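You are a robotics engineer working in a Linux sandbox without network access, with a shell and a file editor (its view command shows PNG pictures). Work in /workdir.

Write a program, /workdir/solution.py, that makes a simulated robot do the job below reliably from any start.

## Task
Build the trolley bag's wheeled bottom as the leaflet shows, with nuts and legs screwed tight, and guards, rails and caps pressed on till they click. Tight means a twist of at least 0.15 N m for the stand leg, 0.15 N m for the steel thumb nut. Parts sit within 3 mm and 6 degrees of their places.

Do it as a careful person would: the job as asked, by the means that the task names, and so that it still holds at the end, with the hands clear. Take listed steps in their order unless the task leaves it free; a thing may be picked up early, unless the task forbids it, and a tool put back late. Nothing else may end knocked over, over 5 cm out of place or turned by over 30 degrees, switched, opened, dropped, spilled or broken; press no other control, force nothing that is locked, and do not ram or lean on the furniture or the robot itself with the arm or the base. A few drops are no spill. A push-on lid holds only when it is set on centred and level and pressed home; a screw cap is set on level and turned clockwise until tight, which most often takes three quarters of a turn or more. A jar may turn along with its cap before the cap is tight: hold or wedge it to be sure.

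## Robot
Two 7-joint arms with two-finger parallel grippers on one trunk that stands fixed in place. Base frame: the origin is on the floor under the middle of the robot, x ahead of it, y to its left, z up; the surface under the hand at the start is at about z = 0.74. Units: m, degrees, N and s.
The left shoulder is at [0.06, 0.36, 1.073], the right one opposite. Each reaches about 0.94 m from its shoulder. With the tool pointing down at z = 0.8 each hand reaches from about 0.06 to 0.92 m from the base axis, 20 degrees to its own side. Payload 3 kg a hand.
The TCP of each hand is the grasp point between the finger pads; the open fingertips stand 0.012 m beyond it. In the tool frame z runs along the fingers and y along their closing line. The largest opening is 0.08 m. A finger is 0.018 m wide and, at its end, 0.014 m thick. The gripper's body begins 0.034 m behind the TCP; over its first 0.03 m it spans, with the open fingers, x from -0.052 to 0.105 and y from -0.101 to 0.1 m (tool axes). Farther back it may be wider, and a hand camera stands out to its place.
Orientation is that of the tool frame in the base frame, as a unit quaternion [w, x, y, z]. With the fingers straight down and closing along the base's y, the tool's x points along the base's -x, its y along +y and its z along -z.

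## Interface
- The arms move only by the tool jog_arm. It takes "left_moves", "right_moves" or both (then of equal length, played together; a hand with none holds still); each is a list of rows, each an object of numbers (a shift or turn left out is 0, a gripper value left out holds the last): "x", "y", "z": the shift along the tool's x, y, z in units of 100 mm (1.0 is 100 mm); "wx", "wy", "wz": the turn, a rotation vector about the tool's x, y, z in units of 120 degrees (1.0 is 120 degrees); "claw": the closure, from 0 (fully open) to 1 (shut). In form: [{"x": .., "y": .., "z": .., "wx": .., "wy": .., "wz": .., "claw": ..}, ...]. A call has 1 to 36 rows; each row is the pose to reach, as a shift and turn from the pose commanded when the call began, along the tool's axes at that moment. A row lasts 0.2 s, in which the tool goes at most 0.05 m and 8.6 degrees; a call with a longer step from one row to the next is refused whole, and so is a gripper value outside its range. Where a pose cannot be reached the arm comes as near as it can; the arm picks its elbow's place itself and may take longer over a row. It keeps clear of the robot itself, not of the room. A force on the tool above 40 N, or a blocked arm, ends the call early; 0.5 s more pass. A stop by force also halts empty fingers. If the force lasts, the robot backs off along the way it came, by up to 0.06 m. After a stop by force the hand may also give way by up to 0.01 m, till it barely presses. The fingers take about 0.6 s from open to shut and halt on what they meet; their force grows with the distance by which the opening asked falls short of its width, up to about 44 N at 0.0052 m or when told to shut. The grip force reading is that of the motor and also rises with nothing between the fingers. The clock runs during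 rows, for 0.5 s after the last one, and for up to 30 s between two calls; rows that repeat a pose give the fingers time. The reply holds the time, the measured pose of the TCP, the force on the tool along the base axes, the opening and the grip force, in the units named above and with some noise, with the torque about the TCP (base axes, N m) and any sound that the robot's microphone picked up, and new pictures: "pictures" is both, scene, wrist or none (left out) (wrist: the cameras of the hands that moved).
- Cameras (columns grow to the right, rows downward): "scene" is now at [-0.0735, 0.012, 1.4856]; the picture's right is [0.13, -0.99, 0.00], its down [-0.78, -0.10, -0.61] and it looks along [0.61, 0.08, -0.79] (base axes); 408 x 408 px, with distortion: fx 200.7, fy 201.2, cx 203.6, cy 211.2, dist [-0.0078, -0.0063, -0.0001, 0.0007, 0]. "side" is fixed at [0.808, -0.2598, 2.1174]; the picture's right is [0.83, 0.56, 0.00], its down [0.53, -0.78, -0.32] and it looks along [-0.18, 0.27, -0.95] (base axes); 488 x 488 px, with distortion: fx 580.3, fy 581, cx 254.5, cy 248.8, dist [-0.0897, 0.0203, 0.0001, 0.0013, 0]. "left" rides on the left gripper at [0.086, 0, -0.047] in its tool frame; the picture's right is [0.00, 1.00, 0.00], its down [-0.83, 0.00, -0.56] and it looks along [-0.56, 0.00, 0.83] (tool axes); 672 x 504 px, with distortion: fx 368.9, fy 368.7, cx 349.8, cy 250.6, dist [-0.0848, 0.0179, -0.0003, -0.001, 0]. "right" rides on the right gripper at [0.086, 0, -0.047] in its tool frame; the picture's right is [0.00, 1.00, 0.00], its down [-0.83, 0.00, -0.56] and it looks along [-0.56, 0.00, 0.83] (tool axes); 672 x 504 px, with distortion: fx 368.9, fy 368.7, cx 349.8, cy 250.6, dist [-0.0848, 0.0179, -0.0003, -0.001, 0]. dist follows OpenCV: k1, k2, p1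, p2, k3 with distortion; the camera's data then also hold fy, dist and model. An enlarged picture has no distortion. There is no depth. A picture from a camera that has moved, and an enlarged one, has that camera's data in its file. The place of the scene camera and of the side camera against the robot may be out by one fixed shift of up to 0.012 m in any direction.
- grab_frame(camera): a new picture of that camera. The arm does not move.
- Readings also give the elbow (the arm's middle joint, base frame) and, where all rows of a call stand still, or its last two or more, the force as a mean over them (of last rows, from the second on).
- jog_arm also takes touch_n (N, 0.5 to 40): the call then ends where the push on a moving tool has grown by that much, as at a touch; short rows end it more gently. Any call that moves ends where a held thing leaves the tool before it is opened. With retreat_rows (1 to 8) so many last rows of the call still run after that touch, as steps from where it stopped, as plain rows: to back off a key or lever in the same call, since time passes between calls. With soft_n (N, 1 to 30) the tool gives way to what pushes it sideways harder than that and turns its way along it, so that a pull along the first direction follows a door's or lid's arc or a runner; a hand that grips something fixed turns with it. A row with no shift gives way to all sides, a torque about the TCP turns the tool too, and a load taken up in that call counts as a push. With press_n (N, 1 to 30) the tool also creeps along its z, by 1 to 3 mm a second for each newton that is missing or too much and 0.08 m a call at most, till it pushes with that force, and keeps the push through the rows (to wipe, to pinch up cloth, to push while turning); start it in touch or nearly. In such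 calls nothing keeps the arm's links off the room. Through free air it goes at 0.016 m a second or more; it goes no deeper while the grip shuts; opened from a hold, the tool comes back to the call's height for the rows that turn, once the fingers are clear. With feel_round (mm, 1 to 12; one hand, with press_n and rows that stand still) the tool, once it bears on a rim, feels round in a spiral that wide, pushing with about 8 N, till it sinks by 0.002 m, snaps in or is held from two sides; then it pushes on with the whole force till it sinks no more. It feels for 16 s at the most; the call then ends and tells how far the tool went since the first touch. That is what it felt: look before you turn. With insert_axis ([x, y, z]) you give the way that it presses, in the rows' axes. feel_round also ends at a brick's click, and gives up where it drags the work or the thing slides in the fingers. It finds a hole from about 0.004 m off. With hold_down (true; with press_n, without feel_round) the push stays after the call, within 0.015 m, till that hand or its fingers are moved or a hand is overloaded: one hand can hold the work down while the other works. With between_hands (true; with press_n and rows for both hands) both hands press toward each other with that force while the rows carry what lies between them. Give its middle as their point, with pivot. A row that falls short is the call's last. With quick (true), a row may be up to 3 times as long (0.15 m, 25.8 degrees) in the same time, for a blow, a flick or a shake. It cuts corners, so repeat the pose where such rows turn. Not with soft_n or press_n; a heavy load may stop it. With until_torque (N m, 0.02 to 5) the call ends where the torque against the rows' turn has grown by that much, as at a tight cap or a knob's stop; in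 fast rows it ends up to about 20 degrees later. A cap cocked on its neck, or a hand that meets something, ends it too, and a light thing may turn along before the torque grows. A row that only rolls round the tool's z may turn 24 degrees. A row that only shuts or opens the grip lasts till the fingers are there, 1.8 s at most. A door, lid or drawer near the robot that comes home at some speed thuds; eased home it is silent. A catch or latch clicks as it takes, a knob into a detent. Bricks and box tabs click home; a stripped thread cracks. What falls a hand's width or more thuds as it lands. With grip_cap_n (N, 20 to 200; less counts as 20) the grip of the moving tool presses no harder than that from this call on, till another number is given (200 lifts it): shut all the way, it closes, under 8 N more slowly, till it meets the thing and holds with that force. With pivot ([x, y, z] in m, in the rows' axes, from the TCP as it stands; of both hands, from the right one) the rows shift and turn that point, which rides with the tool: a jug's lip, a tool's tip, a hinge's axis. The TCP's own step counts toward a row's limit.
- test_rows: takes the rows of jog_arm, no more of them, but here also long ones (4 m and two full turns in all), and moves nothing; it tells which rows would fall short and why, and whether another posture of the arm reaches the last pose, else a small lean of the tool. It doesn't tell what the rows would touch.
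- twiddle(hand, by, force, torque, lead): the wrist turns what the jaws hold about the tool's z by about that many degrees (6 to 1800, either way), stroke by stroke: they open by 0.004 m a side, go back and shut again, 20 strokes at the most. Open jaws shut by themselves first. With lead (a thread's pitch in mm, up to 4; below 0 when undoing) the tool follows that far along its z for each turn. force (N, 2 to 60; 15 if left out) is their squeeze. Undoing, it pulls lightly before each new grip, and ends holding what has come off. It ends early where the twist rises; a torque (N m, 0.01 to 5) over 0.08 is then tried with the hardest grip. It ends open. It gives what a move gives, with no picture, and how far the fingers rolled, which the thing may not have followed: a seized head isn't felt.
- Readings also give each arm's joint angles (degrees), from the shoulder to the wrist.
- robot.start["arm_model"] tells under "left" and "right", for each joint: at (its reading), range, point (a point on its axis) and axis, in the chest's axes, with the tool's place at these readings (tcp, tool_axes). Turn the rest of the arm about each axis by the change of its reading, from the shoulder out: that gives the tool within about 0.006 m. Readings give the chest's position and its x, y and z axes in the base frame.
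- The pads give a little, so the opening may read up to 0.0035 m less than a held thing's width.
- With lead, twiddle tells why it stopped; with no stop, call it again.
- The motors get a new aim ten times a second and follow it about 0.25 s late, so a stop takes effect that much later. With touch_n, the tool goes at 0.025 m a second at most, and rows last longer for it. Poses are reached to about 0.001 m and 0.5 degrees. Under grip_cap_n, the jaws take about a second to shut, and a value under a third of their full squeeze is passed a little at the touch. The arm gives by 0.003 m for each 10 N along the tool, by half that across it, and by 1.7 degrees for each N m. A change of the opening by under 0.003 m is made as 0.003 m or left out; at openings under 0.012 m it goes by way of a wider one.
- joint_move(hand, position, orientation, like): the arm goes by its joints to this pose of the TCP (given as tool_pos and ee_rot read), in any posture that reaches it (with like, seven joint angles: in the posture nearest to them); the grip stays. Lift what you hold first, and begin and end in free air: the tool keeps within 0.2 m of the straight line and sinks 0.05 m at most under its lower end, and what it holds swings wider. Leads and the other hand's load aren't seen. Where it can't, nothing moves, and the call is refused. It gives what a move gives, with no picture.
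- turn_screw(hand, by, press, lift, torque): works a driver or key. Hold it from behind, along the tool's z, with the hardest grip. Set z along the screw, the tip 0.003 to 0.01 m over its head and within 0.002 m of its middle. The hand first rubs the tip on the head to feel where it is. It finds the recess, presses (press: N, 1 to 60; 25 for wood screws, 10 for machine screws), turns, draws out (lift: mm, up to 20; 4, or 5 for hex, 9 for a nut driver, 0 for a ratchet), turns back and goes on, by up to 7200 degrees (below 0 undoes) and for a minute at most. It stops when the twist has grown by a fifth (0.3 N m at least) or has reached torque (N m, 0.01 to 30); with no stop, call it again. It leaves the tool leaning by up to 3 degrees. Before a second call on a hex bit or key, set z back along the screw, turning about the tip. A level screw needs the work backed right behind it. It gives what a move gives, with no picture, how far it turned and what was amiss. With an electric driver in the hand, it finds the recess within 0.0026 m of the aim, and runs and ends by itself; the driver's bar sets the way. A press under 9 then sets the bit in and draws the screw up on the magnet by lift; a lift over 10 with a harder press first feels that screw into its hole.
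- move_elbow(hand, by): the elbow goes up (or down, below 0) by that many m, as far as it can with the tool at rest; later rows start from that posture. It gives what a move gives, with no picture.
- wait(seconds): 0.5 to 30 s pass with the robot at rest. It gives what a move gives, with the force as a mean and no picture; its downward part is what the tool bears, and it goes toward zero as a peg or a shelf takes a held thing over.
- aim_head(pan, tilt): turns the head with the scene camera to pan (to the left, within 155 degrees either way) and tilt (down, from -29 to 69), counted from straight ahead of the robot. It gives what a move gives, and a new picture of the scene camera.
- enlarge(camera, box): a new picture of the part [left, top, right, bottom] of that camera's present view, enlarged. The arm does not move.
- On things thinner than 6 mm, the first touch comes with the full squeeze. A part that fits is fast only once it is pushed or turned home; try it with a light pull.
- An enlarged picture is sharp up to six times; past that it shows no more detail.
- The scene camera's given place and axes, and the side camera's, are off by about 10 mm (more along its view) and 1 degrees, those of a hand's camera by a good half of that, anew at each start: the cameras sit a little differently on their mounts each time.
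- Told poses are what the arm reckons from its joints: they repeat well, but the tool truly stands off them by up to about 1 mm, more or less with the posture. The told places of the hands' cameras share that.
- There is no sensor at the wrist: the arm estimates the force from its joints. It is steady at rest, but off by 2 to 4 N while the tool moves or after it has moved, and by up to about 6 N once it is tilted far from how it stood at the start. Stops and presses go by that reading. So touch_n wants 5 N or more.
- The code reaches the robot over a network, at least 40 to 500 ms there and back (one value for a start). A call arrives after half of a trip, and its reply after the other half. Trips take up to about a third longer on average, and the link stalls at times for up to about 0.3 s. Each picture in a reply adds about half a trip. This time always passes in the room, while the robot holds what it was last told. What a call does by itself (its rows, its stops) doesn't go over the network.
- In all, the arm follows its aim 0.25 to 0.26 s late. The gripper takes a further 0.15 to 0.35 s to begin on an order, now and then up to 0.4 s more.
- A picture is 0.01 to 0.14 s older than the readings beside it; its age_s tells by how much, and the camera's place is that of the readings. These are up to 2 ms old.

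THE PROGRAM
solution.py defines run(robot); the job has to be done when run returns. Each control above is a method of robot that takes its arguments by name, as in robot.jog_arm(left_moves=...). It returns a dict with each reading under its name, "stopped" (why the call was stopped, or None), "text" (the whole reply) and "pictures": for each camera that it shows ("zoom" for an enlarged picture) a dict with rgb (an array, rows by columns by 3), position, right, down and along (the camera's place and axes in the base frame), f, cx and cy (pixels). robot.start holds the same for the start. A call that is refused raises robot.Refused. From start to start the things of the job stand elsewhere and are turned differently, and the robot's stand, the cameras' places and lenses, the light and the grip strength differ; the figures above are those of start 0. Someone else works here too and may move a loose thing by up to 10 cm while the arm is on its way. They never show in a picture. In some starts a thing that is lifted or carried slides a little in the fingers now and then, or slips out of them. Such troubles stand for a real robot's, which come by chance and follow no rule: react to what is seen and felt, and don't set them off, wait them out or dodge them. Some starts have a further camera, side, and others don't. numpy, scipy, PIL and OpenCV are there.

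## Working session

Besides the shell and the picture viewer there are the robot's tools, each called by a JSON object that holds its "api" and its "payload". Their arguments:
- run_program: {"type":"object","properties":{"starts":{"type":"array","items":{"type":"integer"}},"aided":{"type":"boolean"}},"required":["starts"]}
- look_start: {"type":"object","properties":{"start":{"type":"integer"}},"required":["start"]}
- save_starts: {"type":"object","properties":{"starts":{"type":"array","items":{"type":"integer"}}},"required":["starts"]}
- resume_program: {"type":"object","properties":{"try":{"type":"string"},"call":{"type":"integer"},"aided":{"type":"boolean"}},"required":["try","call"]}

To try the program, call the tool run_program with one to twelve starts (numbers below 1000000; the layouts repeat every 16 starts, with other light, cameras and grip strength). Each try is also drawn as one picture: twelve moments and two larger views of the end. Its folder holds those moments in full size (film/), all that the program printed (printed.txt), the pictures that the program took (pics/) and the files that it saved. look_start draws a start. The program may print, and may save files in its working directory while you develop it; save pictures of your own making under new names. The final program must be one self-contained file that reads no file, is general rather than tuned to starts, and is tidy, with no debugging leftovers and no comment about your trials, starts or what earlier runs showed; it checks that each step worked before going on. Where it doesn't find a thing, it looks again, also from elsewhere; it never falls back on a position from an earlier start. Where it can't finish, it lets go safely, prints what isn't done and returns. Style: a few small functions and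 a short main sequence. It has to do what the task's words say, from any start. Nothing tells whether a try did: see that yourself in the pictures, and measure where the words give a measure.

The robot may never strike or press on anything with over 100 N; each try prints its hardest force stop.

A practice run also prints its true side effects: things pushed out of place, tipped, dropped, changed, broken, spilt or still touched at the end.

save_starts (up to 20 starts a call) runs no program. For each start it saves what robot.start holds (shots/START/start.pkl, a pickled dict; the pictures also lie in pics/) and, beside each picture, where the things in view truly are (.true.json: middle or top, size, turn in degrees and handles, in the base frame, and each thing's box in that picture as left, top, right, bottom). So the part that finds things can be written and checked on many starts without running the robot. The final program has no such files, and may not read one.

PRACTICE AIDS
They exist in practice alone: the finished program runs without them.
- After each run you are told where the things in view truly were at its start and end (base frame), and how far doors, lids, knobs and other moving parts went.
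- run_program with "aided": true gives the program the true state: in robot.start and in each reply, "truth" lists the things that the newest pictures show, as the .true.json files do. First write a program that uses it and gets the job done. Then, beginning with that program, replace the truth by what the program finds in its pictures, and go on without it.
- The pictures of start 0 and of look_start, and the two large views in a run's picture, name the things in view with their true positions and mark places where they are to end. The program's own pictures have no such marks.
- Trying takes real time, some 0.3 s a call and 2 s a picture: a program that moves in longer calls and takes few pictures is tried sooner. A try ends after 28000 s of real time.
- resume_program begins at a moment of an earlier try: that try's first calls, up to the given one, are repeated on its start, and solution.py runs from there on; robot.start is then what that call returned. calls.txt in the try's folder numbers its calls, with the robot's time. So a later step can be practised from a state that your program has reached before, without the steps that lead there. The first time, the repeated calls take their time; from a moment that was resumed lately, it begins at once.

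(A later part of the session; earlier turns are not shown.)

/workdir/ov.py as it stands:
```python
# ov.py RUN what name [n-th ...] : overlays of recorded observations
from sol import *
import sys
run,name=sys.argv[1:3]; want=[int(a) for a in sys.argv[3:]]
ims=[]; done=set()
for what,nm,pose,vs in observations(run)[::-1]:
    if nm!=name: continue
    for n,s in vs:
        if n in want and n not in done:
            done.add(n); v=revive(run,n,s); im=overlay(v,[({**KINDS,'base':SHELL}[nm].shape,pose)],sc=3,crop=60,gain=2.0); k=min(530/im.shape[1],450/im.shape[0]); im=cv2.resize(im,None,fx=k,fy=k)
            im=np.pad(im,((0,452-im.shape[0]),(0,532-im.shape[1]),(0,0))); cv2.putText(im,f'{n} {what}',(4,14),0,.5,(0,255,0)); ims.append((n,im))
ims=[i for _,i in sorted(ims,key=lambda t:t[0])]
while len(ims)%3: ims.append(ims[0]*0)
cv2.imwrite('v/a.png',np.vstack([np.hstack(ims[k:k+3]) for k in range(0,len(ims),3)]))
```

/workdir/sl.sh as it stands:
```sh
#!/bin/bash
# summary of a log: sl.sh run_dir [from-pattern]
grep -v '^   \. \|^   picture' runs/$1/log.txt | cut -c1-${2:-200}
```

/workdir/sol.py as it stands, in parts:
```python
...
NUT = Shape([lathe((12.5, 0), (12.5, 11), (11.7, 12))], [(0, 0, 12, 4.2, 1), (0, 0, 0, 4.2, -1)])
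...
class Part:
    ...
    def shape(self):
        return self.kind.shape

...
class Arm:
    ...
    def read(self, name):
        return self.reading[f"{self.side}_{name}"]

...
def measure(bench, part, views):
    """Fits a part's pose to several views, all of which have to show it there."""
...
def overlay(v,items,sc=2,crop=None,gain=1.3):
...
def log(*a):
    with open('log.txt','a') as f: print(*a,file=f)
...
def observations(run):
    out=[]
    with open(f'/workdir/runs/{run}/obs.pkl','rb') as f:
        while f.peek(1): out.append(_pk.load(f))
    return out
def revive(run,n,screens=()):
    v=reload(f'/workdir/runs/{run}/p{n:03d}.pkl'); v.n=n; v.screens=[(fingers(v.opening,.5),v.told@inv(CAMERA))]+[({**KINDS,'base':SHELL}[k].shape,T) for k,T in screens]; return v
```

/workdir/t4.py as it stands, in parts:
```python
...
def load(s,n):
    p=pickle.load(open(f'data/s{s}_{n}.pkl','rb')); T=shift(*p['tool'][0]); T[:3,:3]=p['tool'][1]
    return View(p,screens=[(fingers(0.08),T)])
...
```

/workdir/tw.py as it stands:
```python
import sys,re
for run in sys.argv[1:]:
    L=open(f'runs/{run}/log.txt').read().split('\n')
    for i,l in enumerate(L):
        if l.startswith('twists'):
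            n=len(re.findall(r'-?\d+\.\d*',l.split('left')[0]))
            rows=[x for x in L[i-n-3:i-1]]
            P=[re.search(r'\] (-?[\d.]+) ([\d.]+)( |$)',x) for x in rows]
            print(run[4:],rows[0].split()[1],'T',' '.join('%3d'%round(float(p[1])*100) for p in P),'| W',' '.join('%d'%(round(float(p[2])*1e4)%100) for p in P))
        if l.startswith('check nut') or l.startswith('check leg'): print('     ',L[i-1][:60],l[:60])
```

```bash
cd /workdir; for r in 018_start13 018_start8; do echo == $r; ./sl.sh $r 170 | awk '/STATE 16/{f=1} f' | head -70; done
```

```text
== 018_start13
STATE 16 2220.2
measure wheel [739.5 183.5 774.8] 0.0 0.4 [0.69, 0.67]
plan left True 0.3 [-0. -0. -0.] [-3. -0. -0.] [677.  86. 800.] 0
measure wheel [739.4 183.5 775.1] 0.0 0.3 [0.69, 0.64, 0.75]
taken -0.3 [ 0.2 -0.6  0.4 -0.1  0.1  0.1]
hover held [-0.3 -0.2 -0.3 -0.1 -0.2 -0.2] [  0.8  465.17]
base [ 0.8  0.2 -0.6  0.1  0.1 -0. ] [  0.71 753.01]
host [-0.1 -0.1  0.3  0.   0.   0.2] [   0.68 1369.92]
lowered [0.2 0.1 1.5]
base [ 0.4 -0.2  0.3  0.2  0.1  0. ] [  0.81 651.74]
check wheel [-0.4  2.9 -0.3 -0.1  0.2 -0. ] [  0.85 442.19]
STATE 17 2251.5
measure wheel [649.2 183.6 773.3] 0.0 0.3 [0.52, 0.51]
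plan left True 1.9 [-1. -0. -0.] [-3.  0.  0.] [ 668. -129.  800.] 0
measure wheel [649.6 183.8 775. ] 0.0 0.1 [0.25, 0.6, 0.65]
TROUBLE wheel the wheel has moved
base [-1.1  0.1 -0.   0.1  0.1 -0. ] [   0.9  1065.67]
[('rail', 0.71, 13), ('guard', 0.86, 1), ('guard', 0.89, 1), ('leg', 0.8, 92), ('nut', 0.51, 78), ('rail', 0.61, 31), ('nut', 0.36, 102), ('rail', 0.92, 0), ('wheel', 0.7
measure wheel [650.4 183.7 773.8] 0.0 0.6 [0.41, 0.61]
plan left True 1.9 [-1.  0. -0.] [-3. -0.  0.] [ 667. -129.  800.] 0
measure wheel [649.6 184.1 775.1] 0.0 0.3 [0.19, 0.67, 0.72]
TROUBLE wheel the wheel has moved
base [-0.2  0.3 -0.2  0.1  0.1 -0. ] [   0.89 1077.48]
[('guard', 0.89, 1), ('guard', 0.81, 5), ('nut', 0.64, 102), ('rail', 0.72, 15), ('nut', 0.36, 25), ('wheel', 0.76, 2), ('rail', 0.55, 3), ('leg', 0.74, 92), ('cap', 0.69
measure wheel [649.9 183.5 774.6] 0.0 0.4 [0.47, 0.63]
plan left True 1.8 [-1. -0. -0.] [-3. -0.  0.] [ 667. -129.  800.] 0
measure wheel [649.3 183.8 775.8] 0.0 0.4 [0.31, 0.66, 0.69]
TROUBLE wheel the wheel has moved
GIVING UP
STATE 18 2405.4
measure guard [581.1 272.1 752.8] 0.0 0.1 [0.54, 0.81]
plan left True 0.3 [ 0. -0.  0.] [-3. -0.  0.] [677.  87. 808.] 0
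measure guard [581.1 272.3 753. ] 0.0 0.1 [0.44, 0.89, 0.78]
taken -0.8 [ 0.5  0.2 -0.4  0.  -0.3 -0.1]
hover held [-0.5 -0.1  0.2 -0.   0.2 -0.1] [   0.87 1805.74]
base [ 1.4 -0.2  0.4  0.1  0.2  0.1] [  0.84 655.18]
host [-0.3  0.1  0.2 -0.   0.   0.1] [   0.74 1076.87]
lowered [-0.5 -0.   2.9]
pressed 15 False [ 0.4 -0.5  2.2]
pressed 22 True [ 0.2 -0.   1.4]
base [ 0.1 -0.1  0.6  0.1  0.   0. ] [  0.9  412.49]
check guard [-0.7  0.1  1.6 -0.   0.  -0.2] [   0.86 1445.69]
STATE 19 2443.2
measure guard [581.2 359.9 752.5] 0.0 0.3 [0.55, 0.73]
plan left True 1.8 [0. 0. 0.] [-3. -0. -0.] [ 668. -129.  808.] 0
measure guard [581.1 360.2 752.7] 0.0 0.2 [0.45, 0.82, 0.78]
taken -0.8 [ 0.2  0.4  0.1 -0.2 -0.   0. ]
hover held [ 0.1 -0.2 -0.9 -0.2  0.2 -0. ] [   0.87 1814.68]
base [-2.2 -0.6  0.6 -0.  -0.  -0. ] [  0.91 315.25]
host [-0.1 -0.2  0.3  0.   0.   0.1] [   0.71 1238.9 ]
lowered [-0.2 -0.4  2.3]
pressed 15 False [ 0.2 -0.7  1.9]
pressed 22 True [ 0.2 -0.4  1.1]
base [ 0.2 -0.4  0.6 -0.  -0.   0.1] [  0.87 278.73]
check guard [-0.1 -0.3  1.2 -0.   0.2  0.1] [   0.87 1617.  ]
== 018_start8
STATE 16 1891.6
measure wheel [649.6 281.7 775.1] 0.0 0.0 [0.7, 0.7]
plan left True 0.2 [ 0. -0.  0.] [ 0. -0.  0.] [667. 176. 800.] 0
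measure wheel [649.4 281.7 775.3] 0.0 0.0 [0.66, 0.69, 0.73]
taken -0.6 [-0.  -0.8  0.1  0.1 -0.   0.2]
hover held [ 0.4 -0.  -0.4  0.3 -0.3 -0. ] [  0.77 438.92]
base [ 0.7 -0.1  0.3 -0.  -0.  -0. ] [  0.69 656.7 ]
host [ 0.3 -0.1  0.2  0.   0.   0.2] [   0.68 1139.86]
lowered [-0.1  0.4  2. ]
base [-0.1 -0.1  0.   0.   0.   0. ] [  0.82 459.32]
check wheel [-0.1  2.5 -0.3  0.  -0.  -0.1] [  0.87 413.8 ]
STATE 17 1922.5
measure wheel [738.8 281.7 775.8] 0.0 0.1 [0.78, 0.69]
plan left True 0.3 [-0.  0. -0.] [0. 0. 0.] [668. -40. 800.] 0
measure wheel [739.  281.6 775.8] 0.0 0.2 [0.77, 0.68, 0.72]
taken -0.4 [ 0.1 -0.2 -0.2 -0.  -0.3  0.4]
hover held [-0.3 -0.   0.2  0.2 -0.7  0. ] [  0.74 432.  ]
base [-0.2 -0.2  0.9 -0.   0.  -0. ] [  0.75 552.28]
host [ 0.5 -0.4  0.4  0.   0.   0.2] [   0.7 1322.3]
lowered [ 0.5 -0.1  1. ]
base [-0.3 -0.1  0.8 -0.1  0.  -0. ] [  0.74 591.05]
check wheel [ 0.2  3.1  0.6  0.2  0.4 -0.1] [  0.87 417.5 ]
TROUBLE wheel the wheel does not sit in its place
base [-0.2  0.6  0.   0.1 -0.   0.1] [   0.87 1151.59]
[('nut', 1.0, 0), ('wheel', 1.0, 0), ('guard', 0.81, 1), ('guard', 0.83, 1), ('leg', 0.75, 95), ('leg', 0.72, 96), ('nut', 0.45, 84), ('nut', 0.81, 4), ('cap', 0.89, 170)
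measure wheel [668.3 -40.8 801.8] 0.0 0.4 [0.78, 0.77]
plan right True 0.5 [ 1. -0.  0.] [ 0. -0.  0.] [667. -39. 800.] 0
measure wheel [668.2 -40.8 802. ] 0.0 0.5 [0.78, 0.76, 0.88]
taken -0.6 [ 0.2  1.1  0.2 -0.1  0.2  0.1]
hover held [-0.1 -0.1  0.1 -0.4 -1.2 -0.1] [  0.87 576.32]
base [-0.  -0.8  0.2 -0.   0.1  0.1] [  0.8 481.1]
host [ 0.5 -0.6  0.1  0.   0.   0.2] [   0.81 1493.49]
lowered [0.6 0.2 1.2]
base [ 0.1  0.3  0.3 -0.   0.  -0. ] [  0.83 513.47]
check wheel [ 0.5  1.7  0.5  0.1  0.2 -0.1] [  0.88 459.52]
STATE 18 2018.1
measure guard [581.1 369.7 752.3] 0.0 0.1 [0.8, 0.8]
plan left True 0.2 [ 0. -0.  0.] [ 0. -0.  0.] [667. 176. 808.] 0
measure guard [581.2 369.7 752.4] 0.0 0.3 [0.81, 0.78, 0.82]
taken -1.0 [ 0.1 -0.  -0.   0.2  0.  -0. ]
hover held [-0.4 -0.  -0.1  0.2  0.   0.1] [   0.86 1610.35]
base [ 1.2  0.   0.4  0.  -0.   0. ] [  0.83 363.41]
host [ 0.4 -0.2  0.2  0.   0.   0.2] [  0.7  864.96]
lowered [0.2 0.1 2.8]
pressed 15 False [ 0.5 -0.2  2.5]
pressed 22 True [ 0.5 -0.3  1.3]
base [ 0.4  0.4  0.4  0.  -0.  -0.2] [  0.81 315.99]
check guard [-0.  -0.3  1.6  0.1  0.   0.2] [   0.84 1305.88]
STATE 19 2055.1
measure guard [581.3 457.7 752.2] 0.0 0.2 [0.83, 0.88]
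plan left True 0.4 [ 0. -0.  0.] [ 0. -0.  0.] [669. -40. 808.] 0
measure guard [581.3 457.7 752.6] 0.0 0.2 [0.84, 0.82, 0.81]
taken -1.0 [-0.6 -0.2  0.1  0.  -0.1  0.4]
hover held [-0.1 -0.  -0.2 -0.1 -0.1  0.3] [   0.84 1608.44]
base [-0.5 -0.3  0.8 -0.1  0.  -0.2] [  0.69 475.54]
host [ 0.6 -0.5  0.2  0.   0.   0.2] [   0.71 1026.16]
lowered [ 0.  -0.5  2.7]
pressed 15 False [ 0.5 -0.6  2.4]
pressed 22 True [-0.1 -0.1  1.1]
base [-0.  -0.2  0.9 -0.1  0.   0.1] [  0.64 436.99]
check guard [ 0.2 -0.6  1.8  0.2  0.1  0.2] [   0.85 1263.18]
```

```bash
cd /workdir && grep -n 'picture\|STATE 1[78]' runs/018_start13/log.txt | awk '/STATE 17/{f=1} f' | head -8; python3 - <<'E'
import subprocess,re
L=open('/workdir/runs/018_start13/log.txt').read().split('STATE 17')[1]
ns=re.findall(r'picture (\d+) (?:inspect|over) wheel',L)[:6]; print(ns)
subprocess.run(['python3','ov.py','018_start13','wheel',*ns],cwd='/workdir')
E
```

```text
1222:STATE 17 2251.5
1225:   picture 203 inspect wheel
1227:   picture 204 inspect wheel
1231:   picture 205 over wheel
1236:   picture 206 base again
1240:   picture 207 survey
1242:   picture 208 survey
1244:   picture 209 survey
['203', '204', '205', '215', '216', '217']
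```

View /workdir/v/a.png

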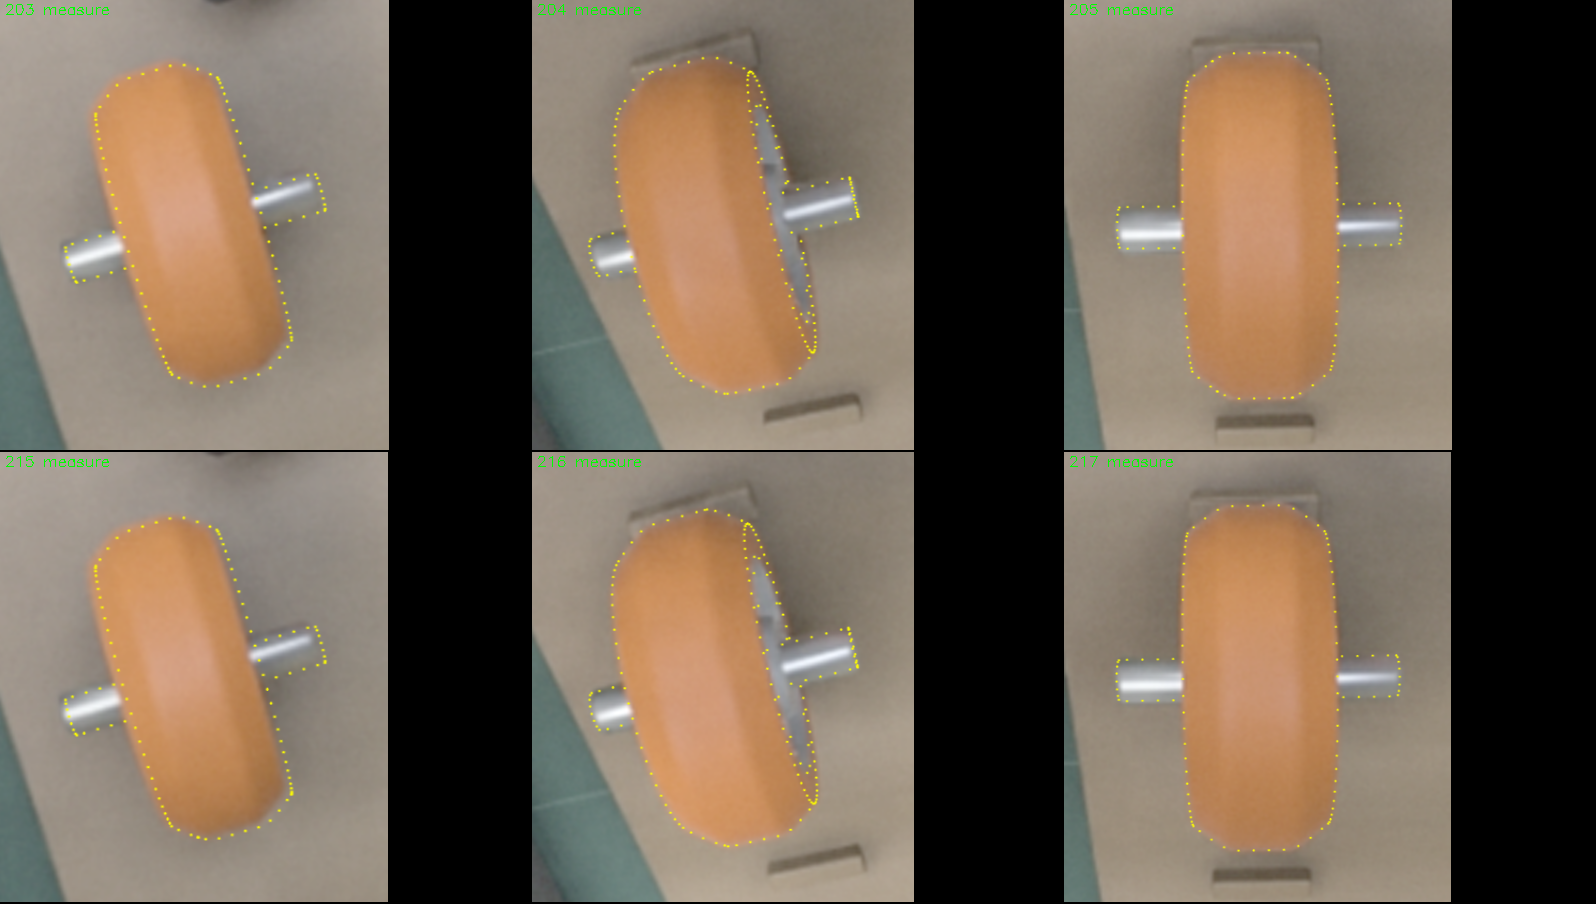

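```bash
cd /workdir
python3 tw.py 018_start0 018_start8 018_start13 018_start6 | cut -c1-170; for r in 0 8 13 6; do ./sl.sh 018_start$r | grep '^plan' | awk '$NF>0' | head -7; done; python3 - <<'E'
import pickle,glob
d=pickle.load(open(sorted(glob.glob('/workdir/shots/*/start.pkl'))[0],'rb'))
m=d['arm_model']['right']
print(m if not isinstance(m,dict) else {k:v for k,v in m.items()})
E
```

```text
start0 306.4 T  14   5  -4  36 | W 35 35 35 38
      base [-3.7 -2.3 -0.5  0.  -0.   0.7] [  0.3  746.54] check nut [-0.3 -0.9 -1.4  0.4 -0.6  0. ] [  0.5  479.21]
start0 579.6 T  -2   0  10  15  -3  10  17   7  -2  20  10  20   1   3   6   7 | W 45 45 45 45 45 45 45 45 45 45 45 45 45 45 45 45
start0 641.2 T  14  11  11  11  19   3  15  20  17   1   5 -14  13  10  11  23 | W 41 41 41 41 41 41 41 41 41 41 41 41 41 41 41 41
start0 719.6 T  -6 -14  15   2  -6  25 | W 41 41 38 38 35 35
      base [-0.2  0.3 -0.3  0.1  0.1 -0.3] [   0.84 1105.4 ] check nut [-0.3 -0.   0.1  0.3 -0.3  0. ] [  0.71 399.84]
start0 850.2 T   6   7   4  14  15   2   4  10  11   2  -6  10   8  -7   3   6 | W 45 45 45 45 45 45 45 45 45 45 45 45 45 45 45 45
start0 952.3 T   6   3  33 | W 35 35 35
      base [ 0.2 -0.1  0.6  0.1 -0.   0. ] [  0.85 890.71] check nut [-0.3 -0.1  0.5  0.1 -0.3 -0. ] [  0.71 379.63]
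start0 1178.4 T  -1   0  29  38 | W 41 41 41 41
      base [ 1.3 -0.3  0.5 -0.   0.  -0.2] [   0.9  1091.11] check nut [-0.2 -0.   0.5  0.1 -0.4 -0. ] [  0.69 424.1 ]
start0 1613.1 T  -3 -10  43 | W 52 52 52
      base [-4.1 -2.1 -0.1 -0.   0.  -2.1] [  0.83 427.36] check leg [-0.2 -0.5 -0.1 -0.4  0.3  0.1] [  0.48 720.16]
start8 255.6 T  -9  -9  -1  10 -14  -7   0   9  -7   4   6 -16   4   2  -4   3 | W 44 44 44 44 44 44 44 44 44 44 44 44 44 44 44 44
start8 382.6 T  -6  -7   4  -4 -11  10  -1   5 -14   7  -5 -11   1  -3   5   5 | W 41 41 41 41 41 41 41 41 41 41 41 41 41 41 41 41
start8 410.8 T   3  -1   7   1 -13 -12   0   6  31 | W 44 44 44 41 39 37 35 33 35
      base [-0.8 -1.3  0.6 -0.  -0.   0.5] [  0.87 711.29] check nut [-0.2 -0.   0.6 -0.1 -0.3  0. ] [  0.7  422.12]
start8 466.9 T  -7  -9 -16 -27 -24 -16 -12   4  -3  -7   8   3 -12  -2   3 -18 | W 44 44 44 44 44 44 41 41 41 41 41 41 41 41 41 41
start8 503.2 T -24 -22 -13 -12 -16 -22 -19  -4  -6 -18 -24 -21  -5  -2   4 | W 37 37 37 37 37 37 37 37 37 37 37 37 37 37 37
      base [ 0.6  0.5  0.4  0.1  0.  -0.1] [   0.87 1056.91] check nut [-0.  -0.4 -4.5  0.2  0.  -0. ] [  0.33 340.21]
start8 864.0 T  -5  -5 -20  -1 -12  -6   9  -9   9   1   3  -2 -30 -11 -35 -13 | W 41 41 41 41 41 41 41 41 41 37 37 37 37 37 37 37
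start8 957.8 T  -5  -5  -3  -2  -4   3  15  -9  -6  -3  14   5 -25 -23 -14  -8 | W 46 46 46 46 46 46 46 46 46 46 46 46 46 46 46 46
start8 994.5 T  -5  -6  -4 -21 -18 -24 -22 -25  -8  -9   1 -10 -21 -21 -24 -23 | W 44 44 44 44 44 44 44 44 44 44 44 44 44 44 44 44
start8 1068.1 T -12 -26 -21   4  15  17  29 | W 39 37 37 35 33 35 35
      base [ 0.   0.   0.9  0.  -0.  -0.1] [  0.9  828.92] check nut [-0.1  0.1  0.4  0.  -0.2 -0. ] [  0.76 382.14]
start13 318.8 T   8   8  22  19  25 | W 44 44 44 44 44
      base [ 0.3  1.4  0.1  0.  -0.  -0.3] [  0.83 783.14] check nut [-0.3 -0.2  0.2 -0.1 -0.   0. ] [  0.62 478.45]
start13 443.4 T   0   0  -3   4   2  -8  -8  -2  -3  -1   3   5   4  -3  -5   2 | W 44 44 44 44 44 44 44 44 44 44 44 44 44 44 44 44
start13 495.5 T  -6  -8 -14  -6  -3   2  -6  -4   6  -4   3   2  -1   0  -3  -4 | W 41 41 41 41 41 41 41 41 41 41 41 41 41 38 38 38
start13 669.7 T -11 -14   5   3   0  -1   1   2  -1  -3   1  -5   2   0  -2  -8 | W 0 0 0 0 0 0 0 0 0 0 0 0 0 0 0 0
start13 1032.4 T   3 -10  15  34 | W 34 34 34 38
      base [ 0.4 -0.6  0.7 -0.  -0.  -0.2] [  0.87 775.45] check nut [-0.4 -0.2  1.   0.  -0.2  0. ] [  0.65 532.32]
start13 1218.2 T   9  10  20   8  11  22  18  26  33  25  19  28  15  17  15   8 | W 38 38 38 38 38 38 38 41 41 41 44 44 44 44 44 41
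start13 1247.0 T  -3  -6   9  10   4   3  24 | W 44 44 41 38 38 38 34
      base [-0.5  0.7  0.5 -0.1 -0.  -0.1] [  0.9  900.73] check nut [-0.5 -0.1  0.9  0.1 -0.2  0. ] [  0.7  523.13]
start13 1996.3 T  23  23  32  30  13  16  17  13  22  27  29  15  16  23  22  19 | W 57 57 57 57 57 57 57 57 57 57 57 57 57 57 57 57
start13 2066.8 T   4  18  44  51 | W 57 57 54 54
      base [-0.6 -0.4  0.1 -0.   0.2  0.2] [  0.77 574.79] check leg [-0.2  0.3  0.   0.3  0.5  0. ] [  0.59 662.07]
start6 327.5 T   7  15  25  13  13   1  11   5  -8   9  21  46 | W 42 42 42 42 42 42 40 38 35 35 35 35
      base [-1.9  1.1  0.3  0.1 -0.  -0.8] [  0.78 686.8 ] check nut [-0.2  0.1  0.2  0.2 -0.2 -0. ] [  0.68 478.63]
start6 546.2 T  17  26  23   9   9  -3   5  22  37 | W 42 42 42 40 38 38 35 35 35
      base [0.4 0.8 0.1 0.1 0.1 0.8] [   0.88 1118.09] check nut [-0.2 -0.1  0.4  0.2 -0.2 -0. ] [  0.66 481.04]
start6 812.7 T  12  13   7   8   8  -2   1   1  12  14  19   7  19  12   1  -6 | W 38 38 38 38 38 38 38 38 38 38 38 38 38 38 38 38
start6 903.4 T  -7  28  33  19  17  13  10   8  24  28  42 | W 42 42 42 42 40 38 35 35 35 35 35
      base [ 0.2  0.9  0.3  0.  -0.  -0.4] [  0.88 957.19] check nut [-0.3  0.   0.2  0.  -0.2  0. ] [  0.7  473.87]
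plan left True 4.4 [-62.  -0.   0.] [30. -0.  0.] [663. 230. 773.] 60
plan right True 5.2 [ 14. -12.   0.] [ 30. -12.   0.] [563. 230. 773.] 45
plan right True 5.7 [  4. -12.   0.] [ 27. -12.  -0.] [562. 233. 773.] 45
plan right True 4.3 [17.  0.  0.] [27. -0.  0.] [650.  12. 773.] 45
plan right True 4.7 [62. -0.  0.] [27. -0.  0.] [551.  18. 773.] 45
plan left True 1.5 [-10.  -0.   0.] [57.  0.  0.] [503. 239. 776.] 150
plan left True 3.9 [-25.  -0.   0.] [30. -0.  0.] [714. 178. 773.] 60
plan right True 5.1 [  0. -12.  -0.] [ 31. -12.   0.] [612. 176. 773.] 45
plan left True 4.6 [-51.   0.   0.] [31.  0.  0.] [611. 176. 773.] 60
plan left True 5.2 [-60. -12.   0.] [ 30. -12.   0.] [614. 176. 773.] 60
plan right True 4.2 [13. -0.  0.] [30. -0.  0.] [716. -40. 773.] 45
plan right True 4.7 [84. -0.  0.] [30. -0.  0.] [616. -41. 773.] 60
plan right True 6.5 [ 1. -0.  0.] [31. -0.  0.] [712.  80. 773.] 60
plan right True 9.2 [ 85. -28.   0.] [ 30. -28.  -0.] [615.  81. 773.] 60
plan right True 4.3 [-9. -0. -0.] [27. -0.  0.] [628.  84. 773.] 45
plan right True 4.0 [ 0. -0.  0.] [27. -0.  0.] [ 718. -130.  773.] 60
plan right True 4.5 [-5.  0. -0.] [27. -0.  0.] [ 618. -126.  773.] 60
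plan left True 1.5 [-43.  -0.   0.] [42.  0.  0.] [566.  94. 776.] 150
plan left True 4.5 [-26.   0.   0.] [30. -0.  0.] [814. 229. 773.] 60
plan left True 3.9 [-31.  -0.  -0.] [29. -0.  0.] [714. 231. 773.] 60
plan right True 4.6 [57. -0.  0.] [30. -0.  0.] [713.  16. 773.] 60
{'at': [26.38, 23.2, 5.1, 99.28, -2.27, 57.62, 32.31], 'range': [[-164.0, 164.0], [-99.0, 99.0], [-164.0, 164.0], [6.0, 174.0], [-164.0, 164.0], [-33.0, 179.0], [-209.0, 119.0]], 'point': [[0.06, -0.36, 0.0], [0.06, -0.36, 0.0], [0.1715, -0.3047, 0.2905], [0.2359, -0.2646, 0.2581], [0.549, -0.0703, 0.1221], [0.549, -0.0703, 0.1221], [0.6233, -0.0232, 0.0151]], 'axis': [[0.0, 0.0, 1.0], [-0.4443, 0.8959, 0.0], [0.3529, 0.175, 0.9192], [-0.5158, 0.856, 0.035], [0.7135, 0.4518, -0.5355], [-0.5341, 0.8454, 0.0016], [-0.0007, 0.0014, -1.0]], 'slides': [False, False, False, False, False, False, False], 'tcp': [0.6233, -0.0231, -0.0849], 'tool_axes': [[-1.0, 0.0005, 0.0007], [0.0005, 1.0, 0.0014], [-0.0007, 0.0014, -1.0]]}
```

```bash
cd /workdir && for r in 0 8 13 6; do echo == $r; ./sl.sh 018_start$r | awk '/^measure/{k=$2} /^hover held/{print k, $0}' | sed 's/hover held//; s/  */ /g' | paste - - | cut -c1-170; done
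```

```text
== 0
cradle [-0.1 -0. -0.3 -0.5 0.5 -0. ] [ 0.51 2893.74]	cradle [ 0.3 -0. -0.2 0.2 0.3 -0.4] [ 0.56 2879.07]
nut [-0.4 0. 0.4 0.1 -0.6 0. ] [ 0.61 512.1 ]	nut [-2.7 0. 0.8 0.1 -1.1 -0. ] [ 0.72 381.85]
nut [-1.5 0. 1.1 0. -0.8 -0. ] [ 0.75 381.9 ]	nut [-1.7 0. 0.4 -0. -0.9 0. ] [ 0.67 409.39]
nut [-1.1 -0. 0. 0.1 -1.9 0. ] [ 0.73 387.6 ]	kick [-0.2 0. 0.3 0.1 -0.1 -0.2] [ 0.78 1447.51]
rail [-0.1 -0. -0.3 -0. -0.8 0.1] [ 0.81 751.3 ]	rail [-0. 0.1 -0.5 -0.1 0.5 -0.2] [ 0.82 601.7 ]
handle [ 0.3 0.1 0.2 -0.1 -0.2 0. ] [ 0.75 1096.89]	cap [ 0.4 -0. -0.6 -0.1 0.5 0. ] [ 0.83 254.14]
cap [ 1. -0. -0.4 0.1 1.7 -0. ] [ 0.82 251.24]	collar [-0.3 0. -0.4 -0.2 0.1 0. ] [ 0.77 750.17]
collar [ 0.7 0. 0.1 -0.2 0.3 0. ] [ 0.8 693.71]	leg [ 0.4 0.1 -0.2 0.1 -0.2 -0. ] [ 0.41 644.08]
wheel [ 0.3 -0.1 0.6 0.3 0.1 -0.2] [ 0.67 588.54]	wheel [ 0.1 -0. -0.6 0.6 0.2 0.1] [ 0.73 520.43]
guard [-0.3 -0. -0.2 0.2 -0.1 0.1] [ 0.78 2030.25]	guard [ 0.2 -0.2 -1.2 -1.5 -0. 0.1] [ 0.77 2031.34]
== 8
cradle [-0. -0. 0.1 -0.3 0.6 -0. ] [ 0.56 2612.47]	cradle [ 0.1 -0.1 0.1 0.5 0.1 -0.1] [ 0.58 2594.37]
cradle [-0.2 -0. -0.1 0.1 0.5 -0. ] [ 0.6 2592.62]	nut [-1.9 -0.1 1.4 -0.1 -1.3 -0. ] [ 0.77 438.22]
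nut [-2.2 -0.1 1.1 0. -0.7 0. ] [ 0.67 385.31]	nut [-1.9 -0.1 1.4 0.1 -0.7 -0. ] [ 0.79 435.11]
nut [-1. -0. 0.4 0. -1.3 0. ] [ 0.7 379.22]	nut [ 0.2 -0. -1.6 0. -0.9 0. ] [ 0.72 384.4 ]
nut [-0.1 0. 0. -0. -0.9 -0. ] [ 0.72 385.39]	nut [-2. -0.1 1.2 0.1 -0.9 -0. ] [ 0.72 373.09]
nut [-1. -0. -2.8 -0. -0.4 0. ] [ 0.76 358.75]	nut [-0.1 0.1 -0.7 0.2 -0.6 -0. ] [ 0.79 369.9 ]
nut [-2.2 -0. 1.2 -0.1 -1.2 -0. ] [ 0.76 434.08]	nut [-2.4 -0.1 0.7 -0. -1.1 0. ] [ 0.77 433.55]
kick [-0.1 -0.1 -0.4 -0.2 0. 0. ] [ 0.8 1503.73]	rail [-0.1 0.1 0.6 0.1 1.4 -0.2] [ 0.85 662.78]
rail [-0.5 -0.1 0.2 0. 1.2 -0.3] [ 0.81 658.69]	handle [-0.5 0.1 -0.6 0. -0.2 0.2] [ 0.76 1076.87]
cap [ 0.2 -0.1 -0.5 -0. 0.7 -0. ] [ 0.86 271.74]	collar [ 0.6 0. -0.5 -0.2 -0.1 0. ] [ 0.81 560.88]
collar [ 0.4 -0. -0.3 -0.1 0.3 0. ] [ 0.85 616.67]	wheel [ 0.4 -0. -0.4 0.3 -0.3 -0. ] [ 0.77 438.92]
wheel [-0.3 -0. 0.2 0.2 -0.7 0. ] [ 0.74 432. ]	wheel [-0.1 -0.1 0.1 -0.4 -1.2 -0.1] [ 0.87 576.32]
guard [-0.4 -0. -0.1 0.2 0. 0.1] [ 0.86 1610.35]	guard [-0.1 -0. -0.2 -0.1 -0.1 0.3] [ 0.84 1608.44]
== 13
cradle [-0.4 -0.1 -0.3 -0.3 0.8 -0. ] [ 0.61 2856.29]	cradle [-0.1 -0.1 -0.4 -0.1 0.6 -0.2] [ 0.57 2952.5 ]
nut [-0.9 -0. 0.5 -0. -0.9 -0. ] [ 0.65 545.74]	nut [-0.9 -0.1 0.9 -0.2 0.4 0.1] [ 0.85 301.71]
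nut [-1.1 -0. 0.3 -0. -0.7 -0. ] [ 0.66 507.35]	nut [-1.2 -0. 1.1 -0. -1.2 -0. ] [ 0.74 506.1 ]
nut [-1.3 -0. 0.6 0.2 -0.9 0. ] [ 0.69 537.33]	kick [-0.4 -0.1 0.5 0. -0. 0. ] [ 0.76 1845.13]
rail [-0.4 -0.1 -0. -0.2 -0.3 0.1] [ 0.8 837.82]	handle [ 0.1 -0.1 -0.7 -0.1 0.2 0.2] [ 0.66 1459.02]
cap [ 0.4 -0.2 -1.2 -0.4 0.6 0. ] [ 0.66 311.18]	collar [-0. -0.2 -0.7 -0.4 0.3 -0. ] [ 0.86 616.84]
collar [ 0.4 -0.1 -0.6 -0.1 0.5 -0. ] [ 0.86 617.12]	leg [ 0.2 -0.2 -1. -0. 2. -0. ] [ 0.56 887.76]
leg [-0.7 -0. 0.5 0.2 -0.3 -0. ] [ 0.54 666.47]	wheel [-0.3 -0.2 -0.3 -0.1 -0.2 -0.2] [ 0.8 465.17]
guard [-0.5 -0.1 0.2 -0. 0.2 -0.1] [ 0.87 1805.74]	guard [ 0.1 -0.2 -0.9 -0.2 0.2 -0. ] [ 0.87 1814.68]
== 6
cradle [-0.7 -0.1 -1.3 -0.1 0.7 0.5] [ 0.55 2940.33]	cradle [-0.1 -0.1 -0.7 -0.4 -0.3 0. ] [ 0.57 2988.61]
nut [ 0.5 -0.1 -0.1 -0.1 -0.5 -0. ] [ 0.68 465.03]	nut [-1.1 0.1 0.6 0. -0.9 0. ] [ 0.69 457.49]
nut [-0.1 -0.1 -0.3 -0. -1. -0. ] [ 0.68 463.96]	nut [-1.7 0.1 0.8 -0. -1.1 -0. ] [ 0.75 441.47]
nut [-1.4 -0. 1.2 0. -1.6 0. ] [ 0.7 447.26]	rail [-0.4 -0.2 0.1 -0.1 0.4 0.2] [ 0.66 713.76]
rail [-0. -0. 1.1 0. 1.3 -0.1] [ 0.67 708.89]	rail [-0.4 -0.2 1.8 -0.7 -0.2 -0.4] [ 0.79 862.51]
handle [-0.2 -0.3 -0.3 0. -0.1 0.1] [ 0.65 1405.4 ]	cap [ 0.1 -0.3 0.3 0.1 0.8 -0. ] [ 0.64 262.48]
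cap [ 0.5 -0.2 -0.8 0.1 0.8 -0. ] [ 0.7 271.61]	collar [ 0.1 -0.1 -0.2 -0.2 0. -0. ] [ 0.81 677.77]
collar [ 0.4 -0.1 -0.8 -0.1 0.3 -0. ] [ 0.83 659.98]	wheel [ 0. -0.1 -0.2 0.6 0.4 -0. ] [ 0.85 513.25]
wheel [-0.5 -0.1 -0.3 -0.4 1.5 -0.2] [ 0.7 624.74]	guard [ 0.2 -0.1 -0.4 -0.1 0. -0. ] [ 0.79 1920.1 ]
guard [-0.7 0. 0.2 0.4 -0.8 -0.3] [ 0.76 1670.81]	
```

```bash
cd /workdir && python3 - <<'E'
from sol import *
import re,subprocess
ims=[]
for run in ('018_start0','018_start8','018_start6'):
    obs=[o for o in observations(run) if o[1]=='nut']
    hv=[o for o in obs if o[0]=='hover'][:1]+[o for o in obs if o[0]=='measure'][1:2]+[o for o in obs if o[0]=='check'][1:2]
    for what,nm,pose,vs in hv:
        n,s=vs[-1]; v=revive(run,n,s); im=overlay(v,[(NUT,pose)],sc=4,crop=40,gain=1.0); k=min(530/im.shape[1],400/im.shape[0]); im=cv2.resize(im,None,fx=k,fy=k)
        im=np.pad(im,((0,402-im.shape[0]),(0,532-im.shape[1]),(0,0))); cv2.putText(im,f'{run} {n} {what}',(4,14),0,.5,(0,255,0)); ims.append(im)
cv2.imwrite('v/a.png',np.vstack([np.hstack(ims[k:k+3]) for k in range(0,len(ims),3)]))
E
```

```text
(no output)
```

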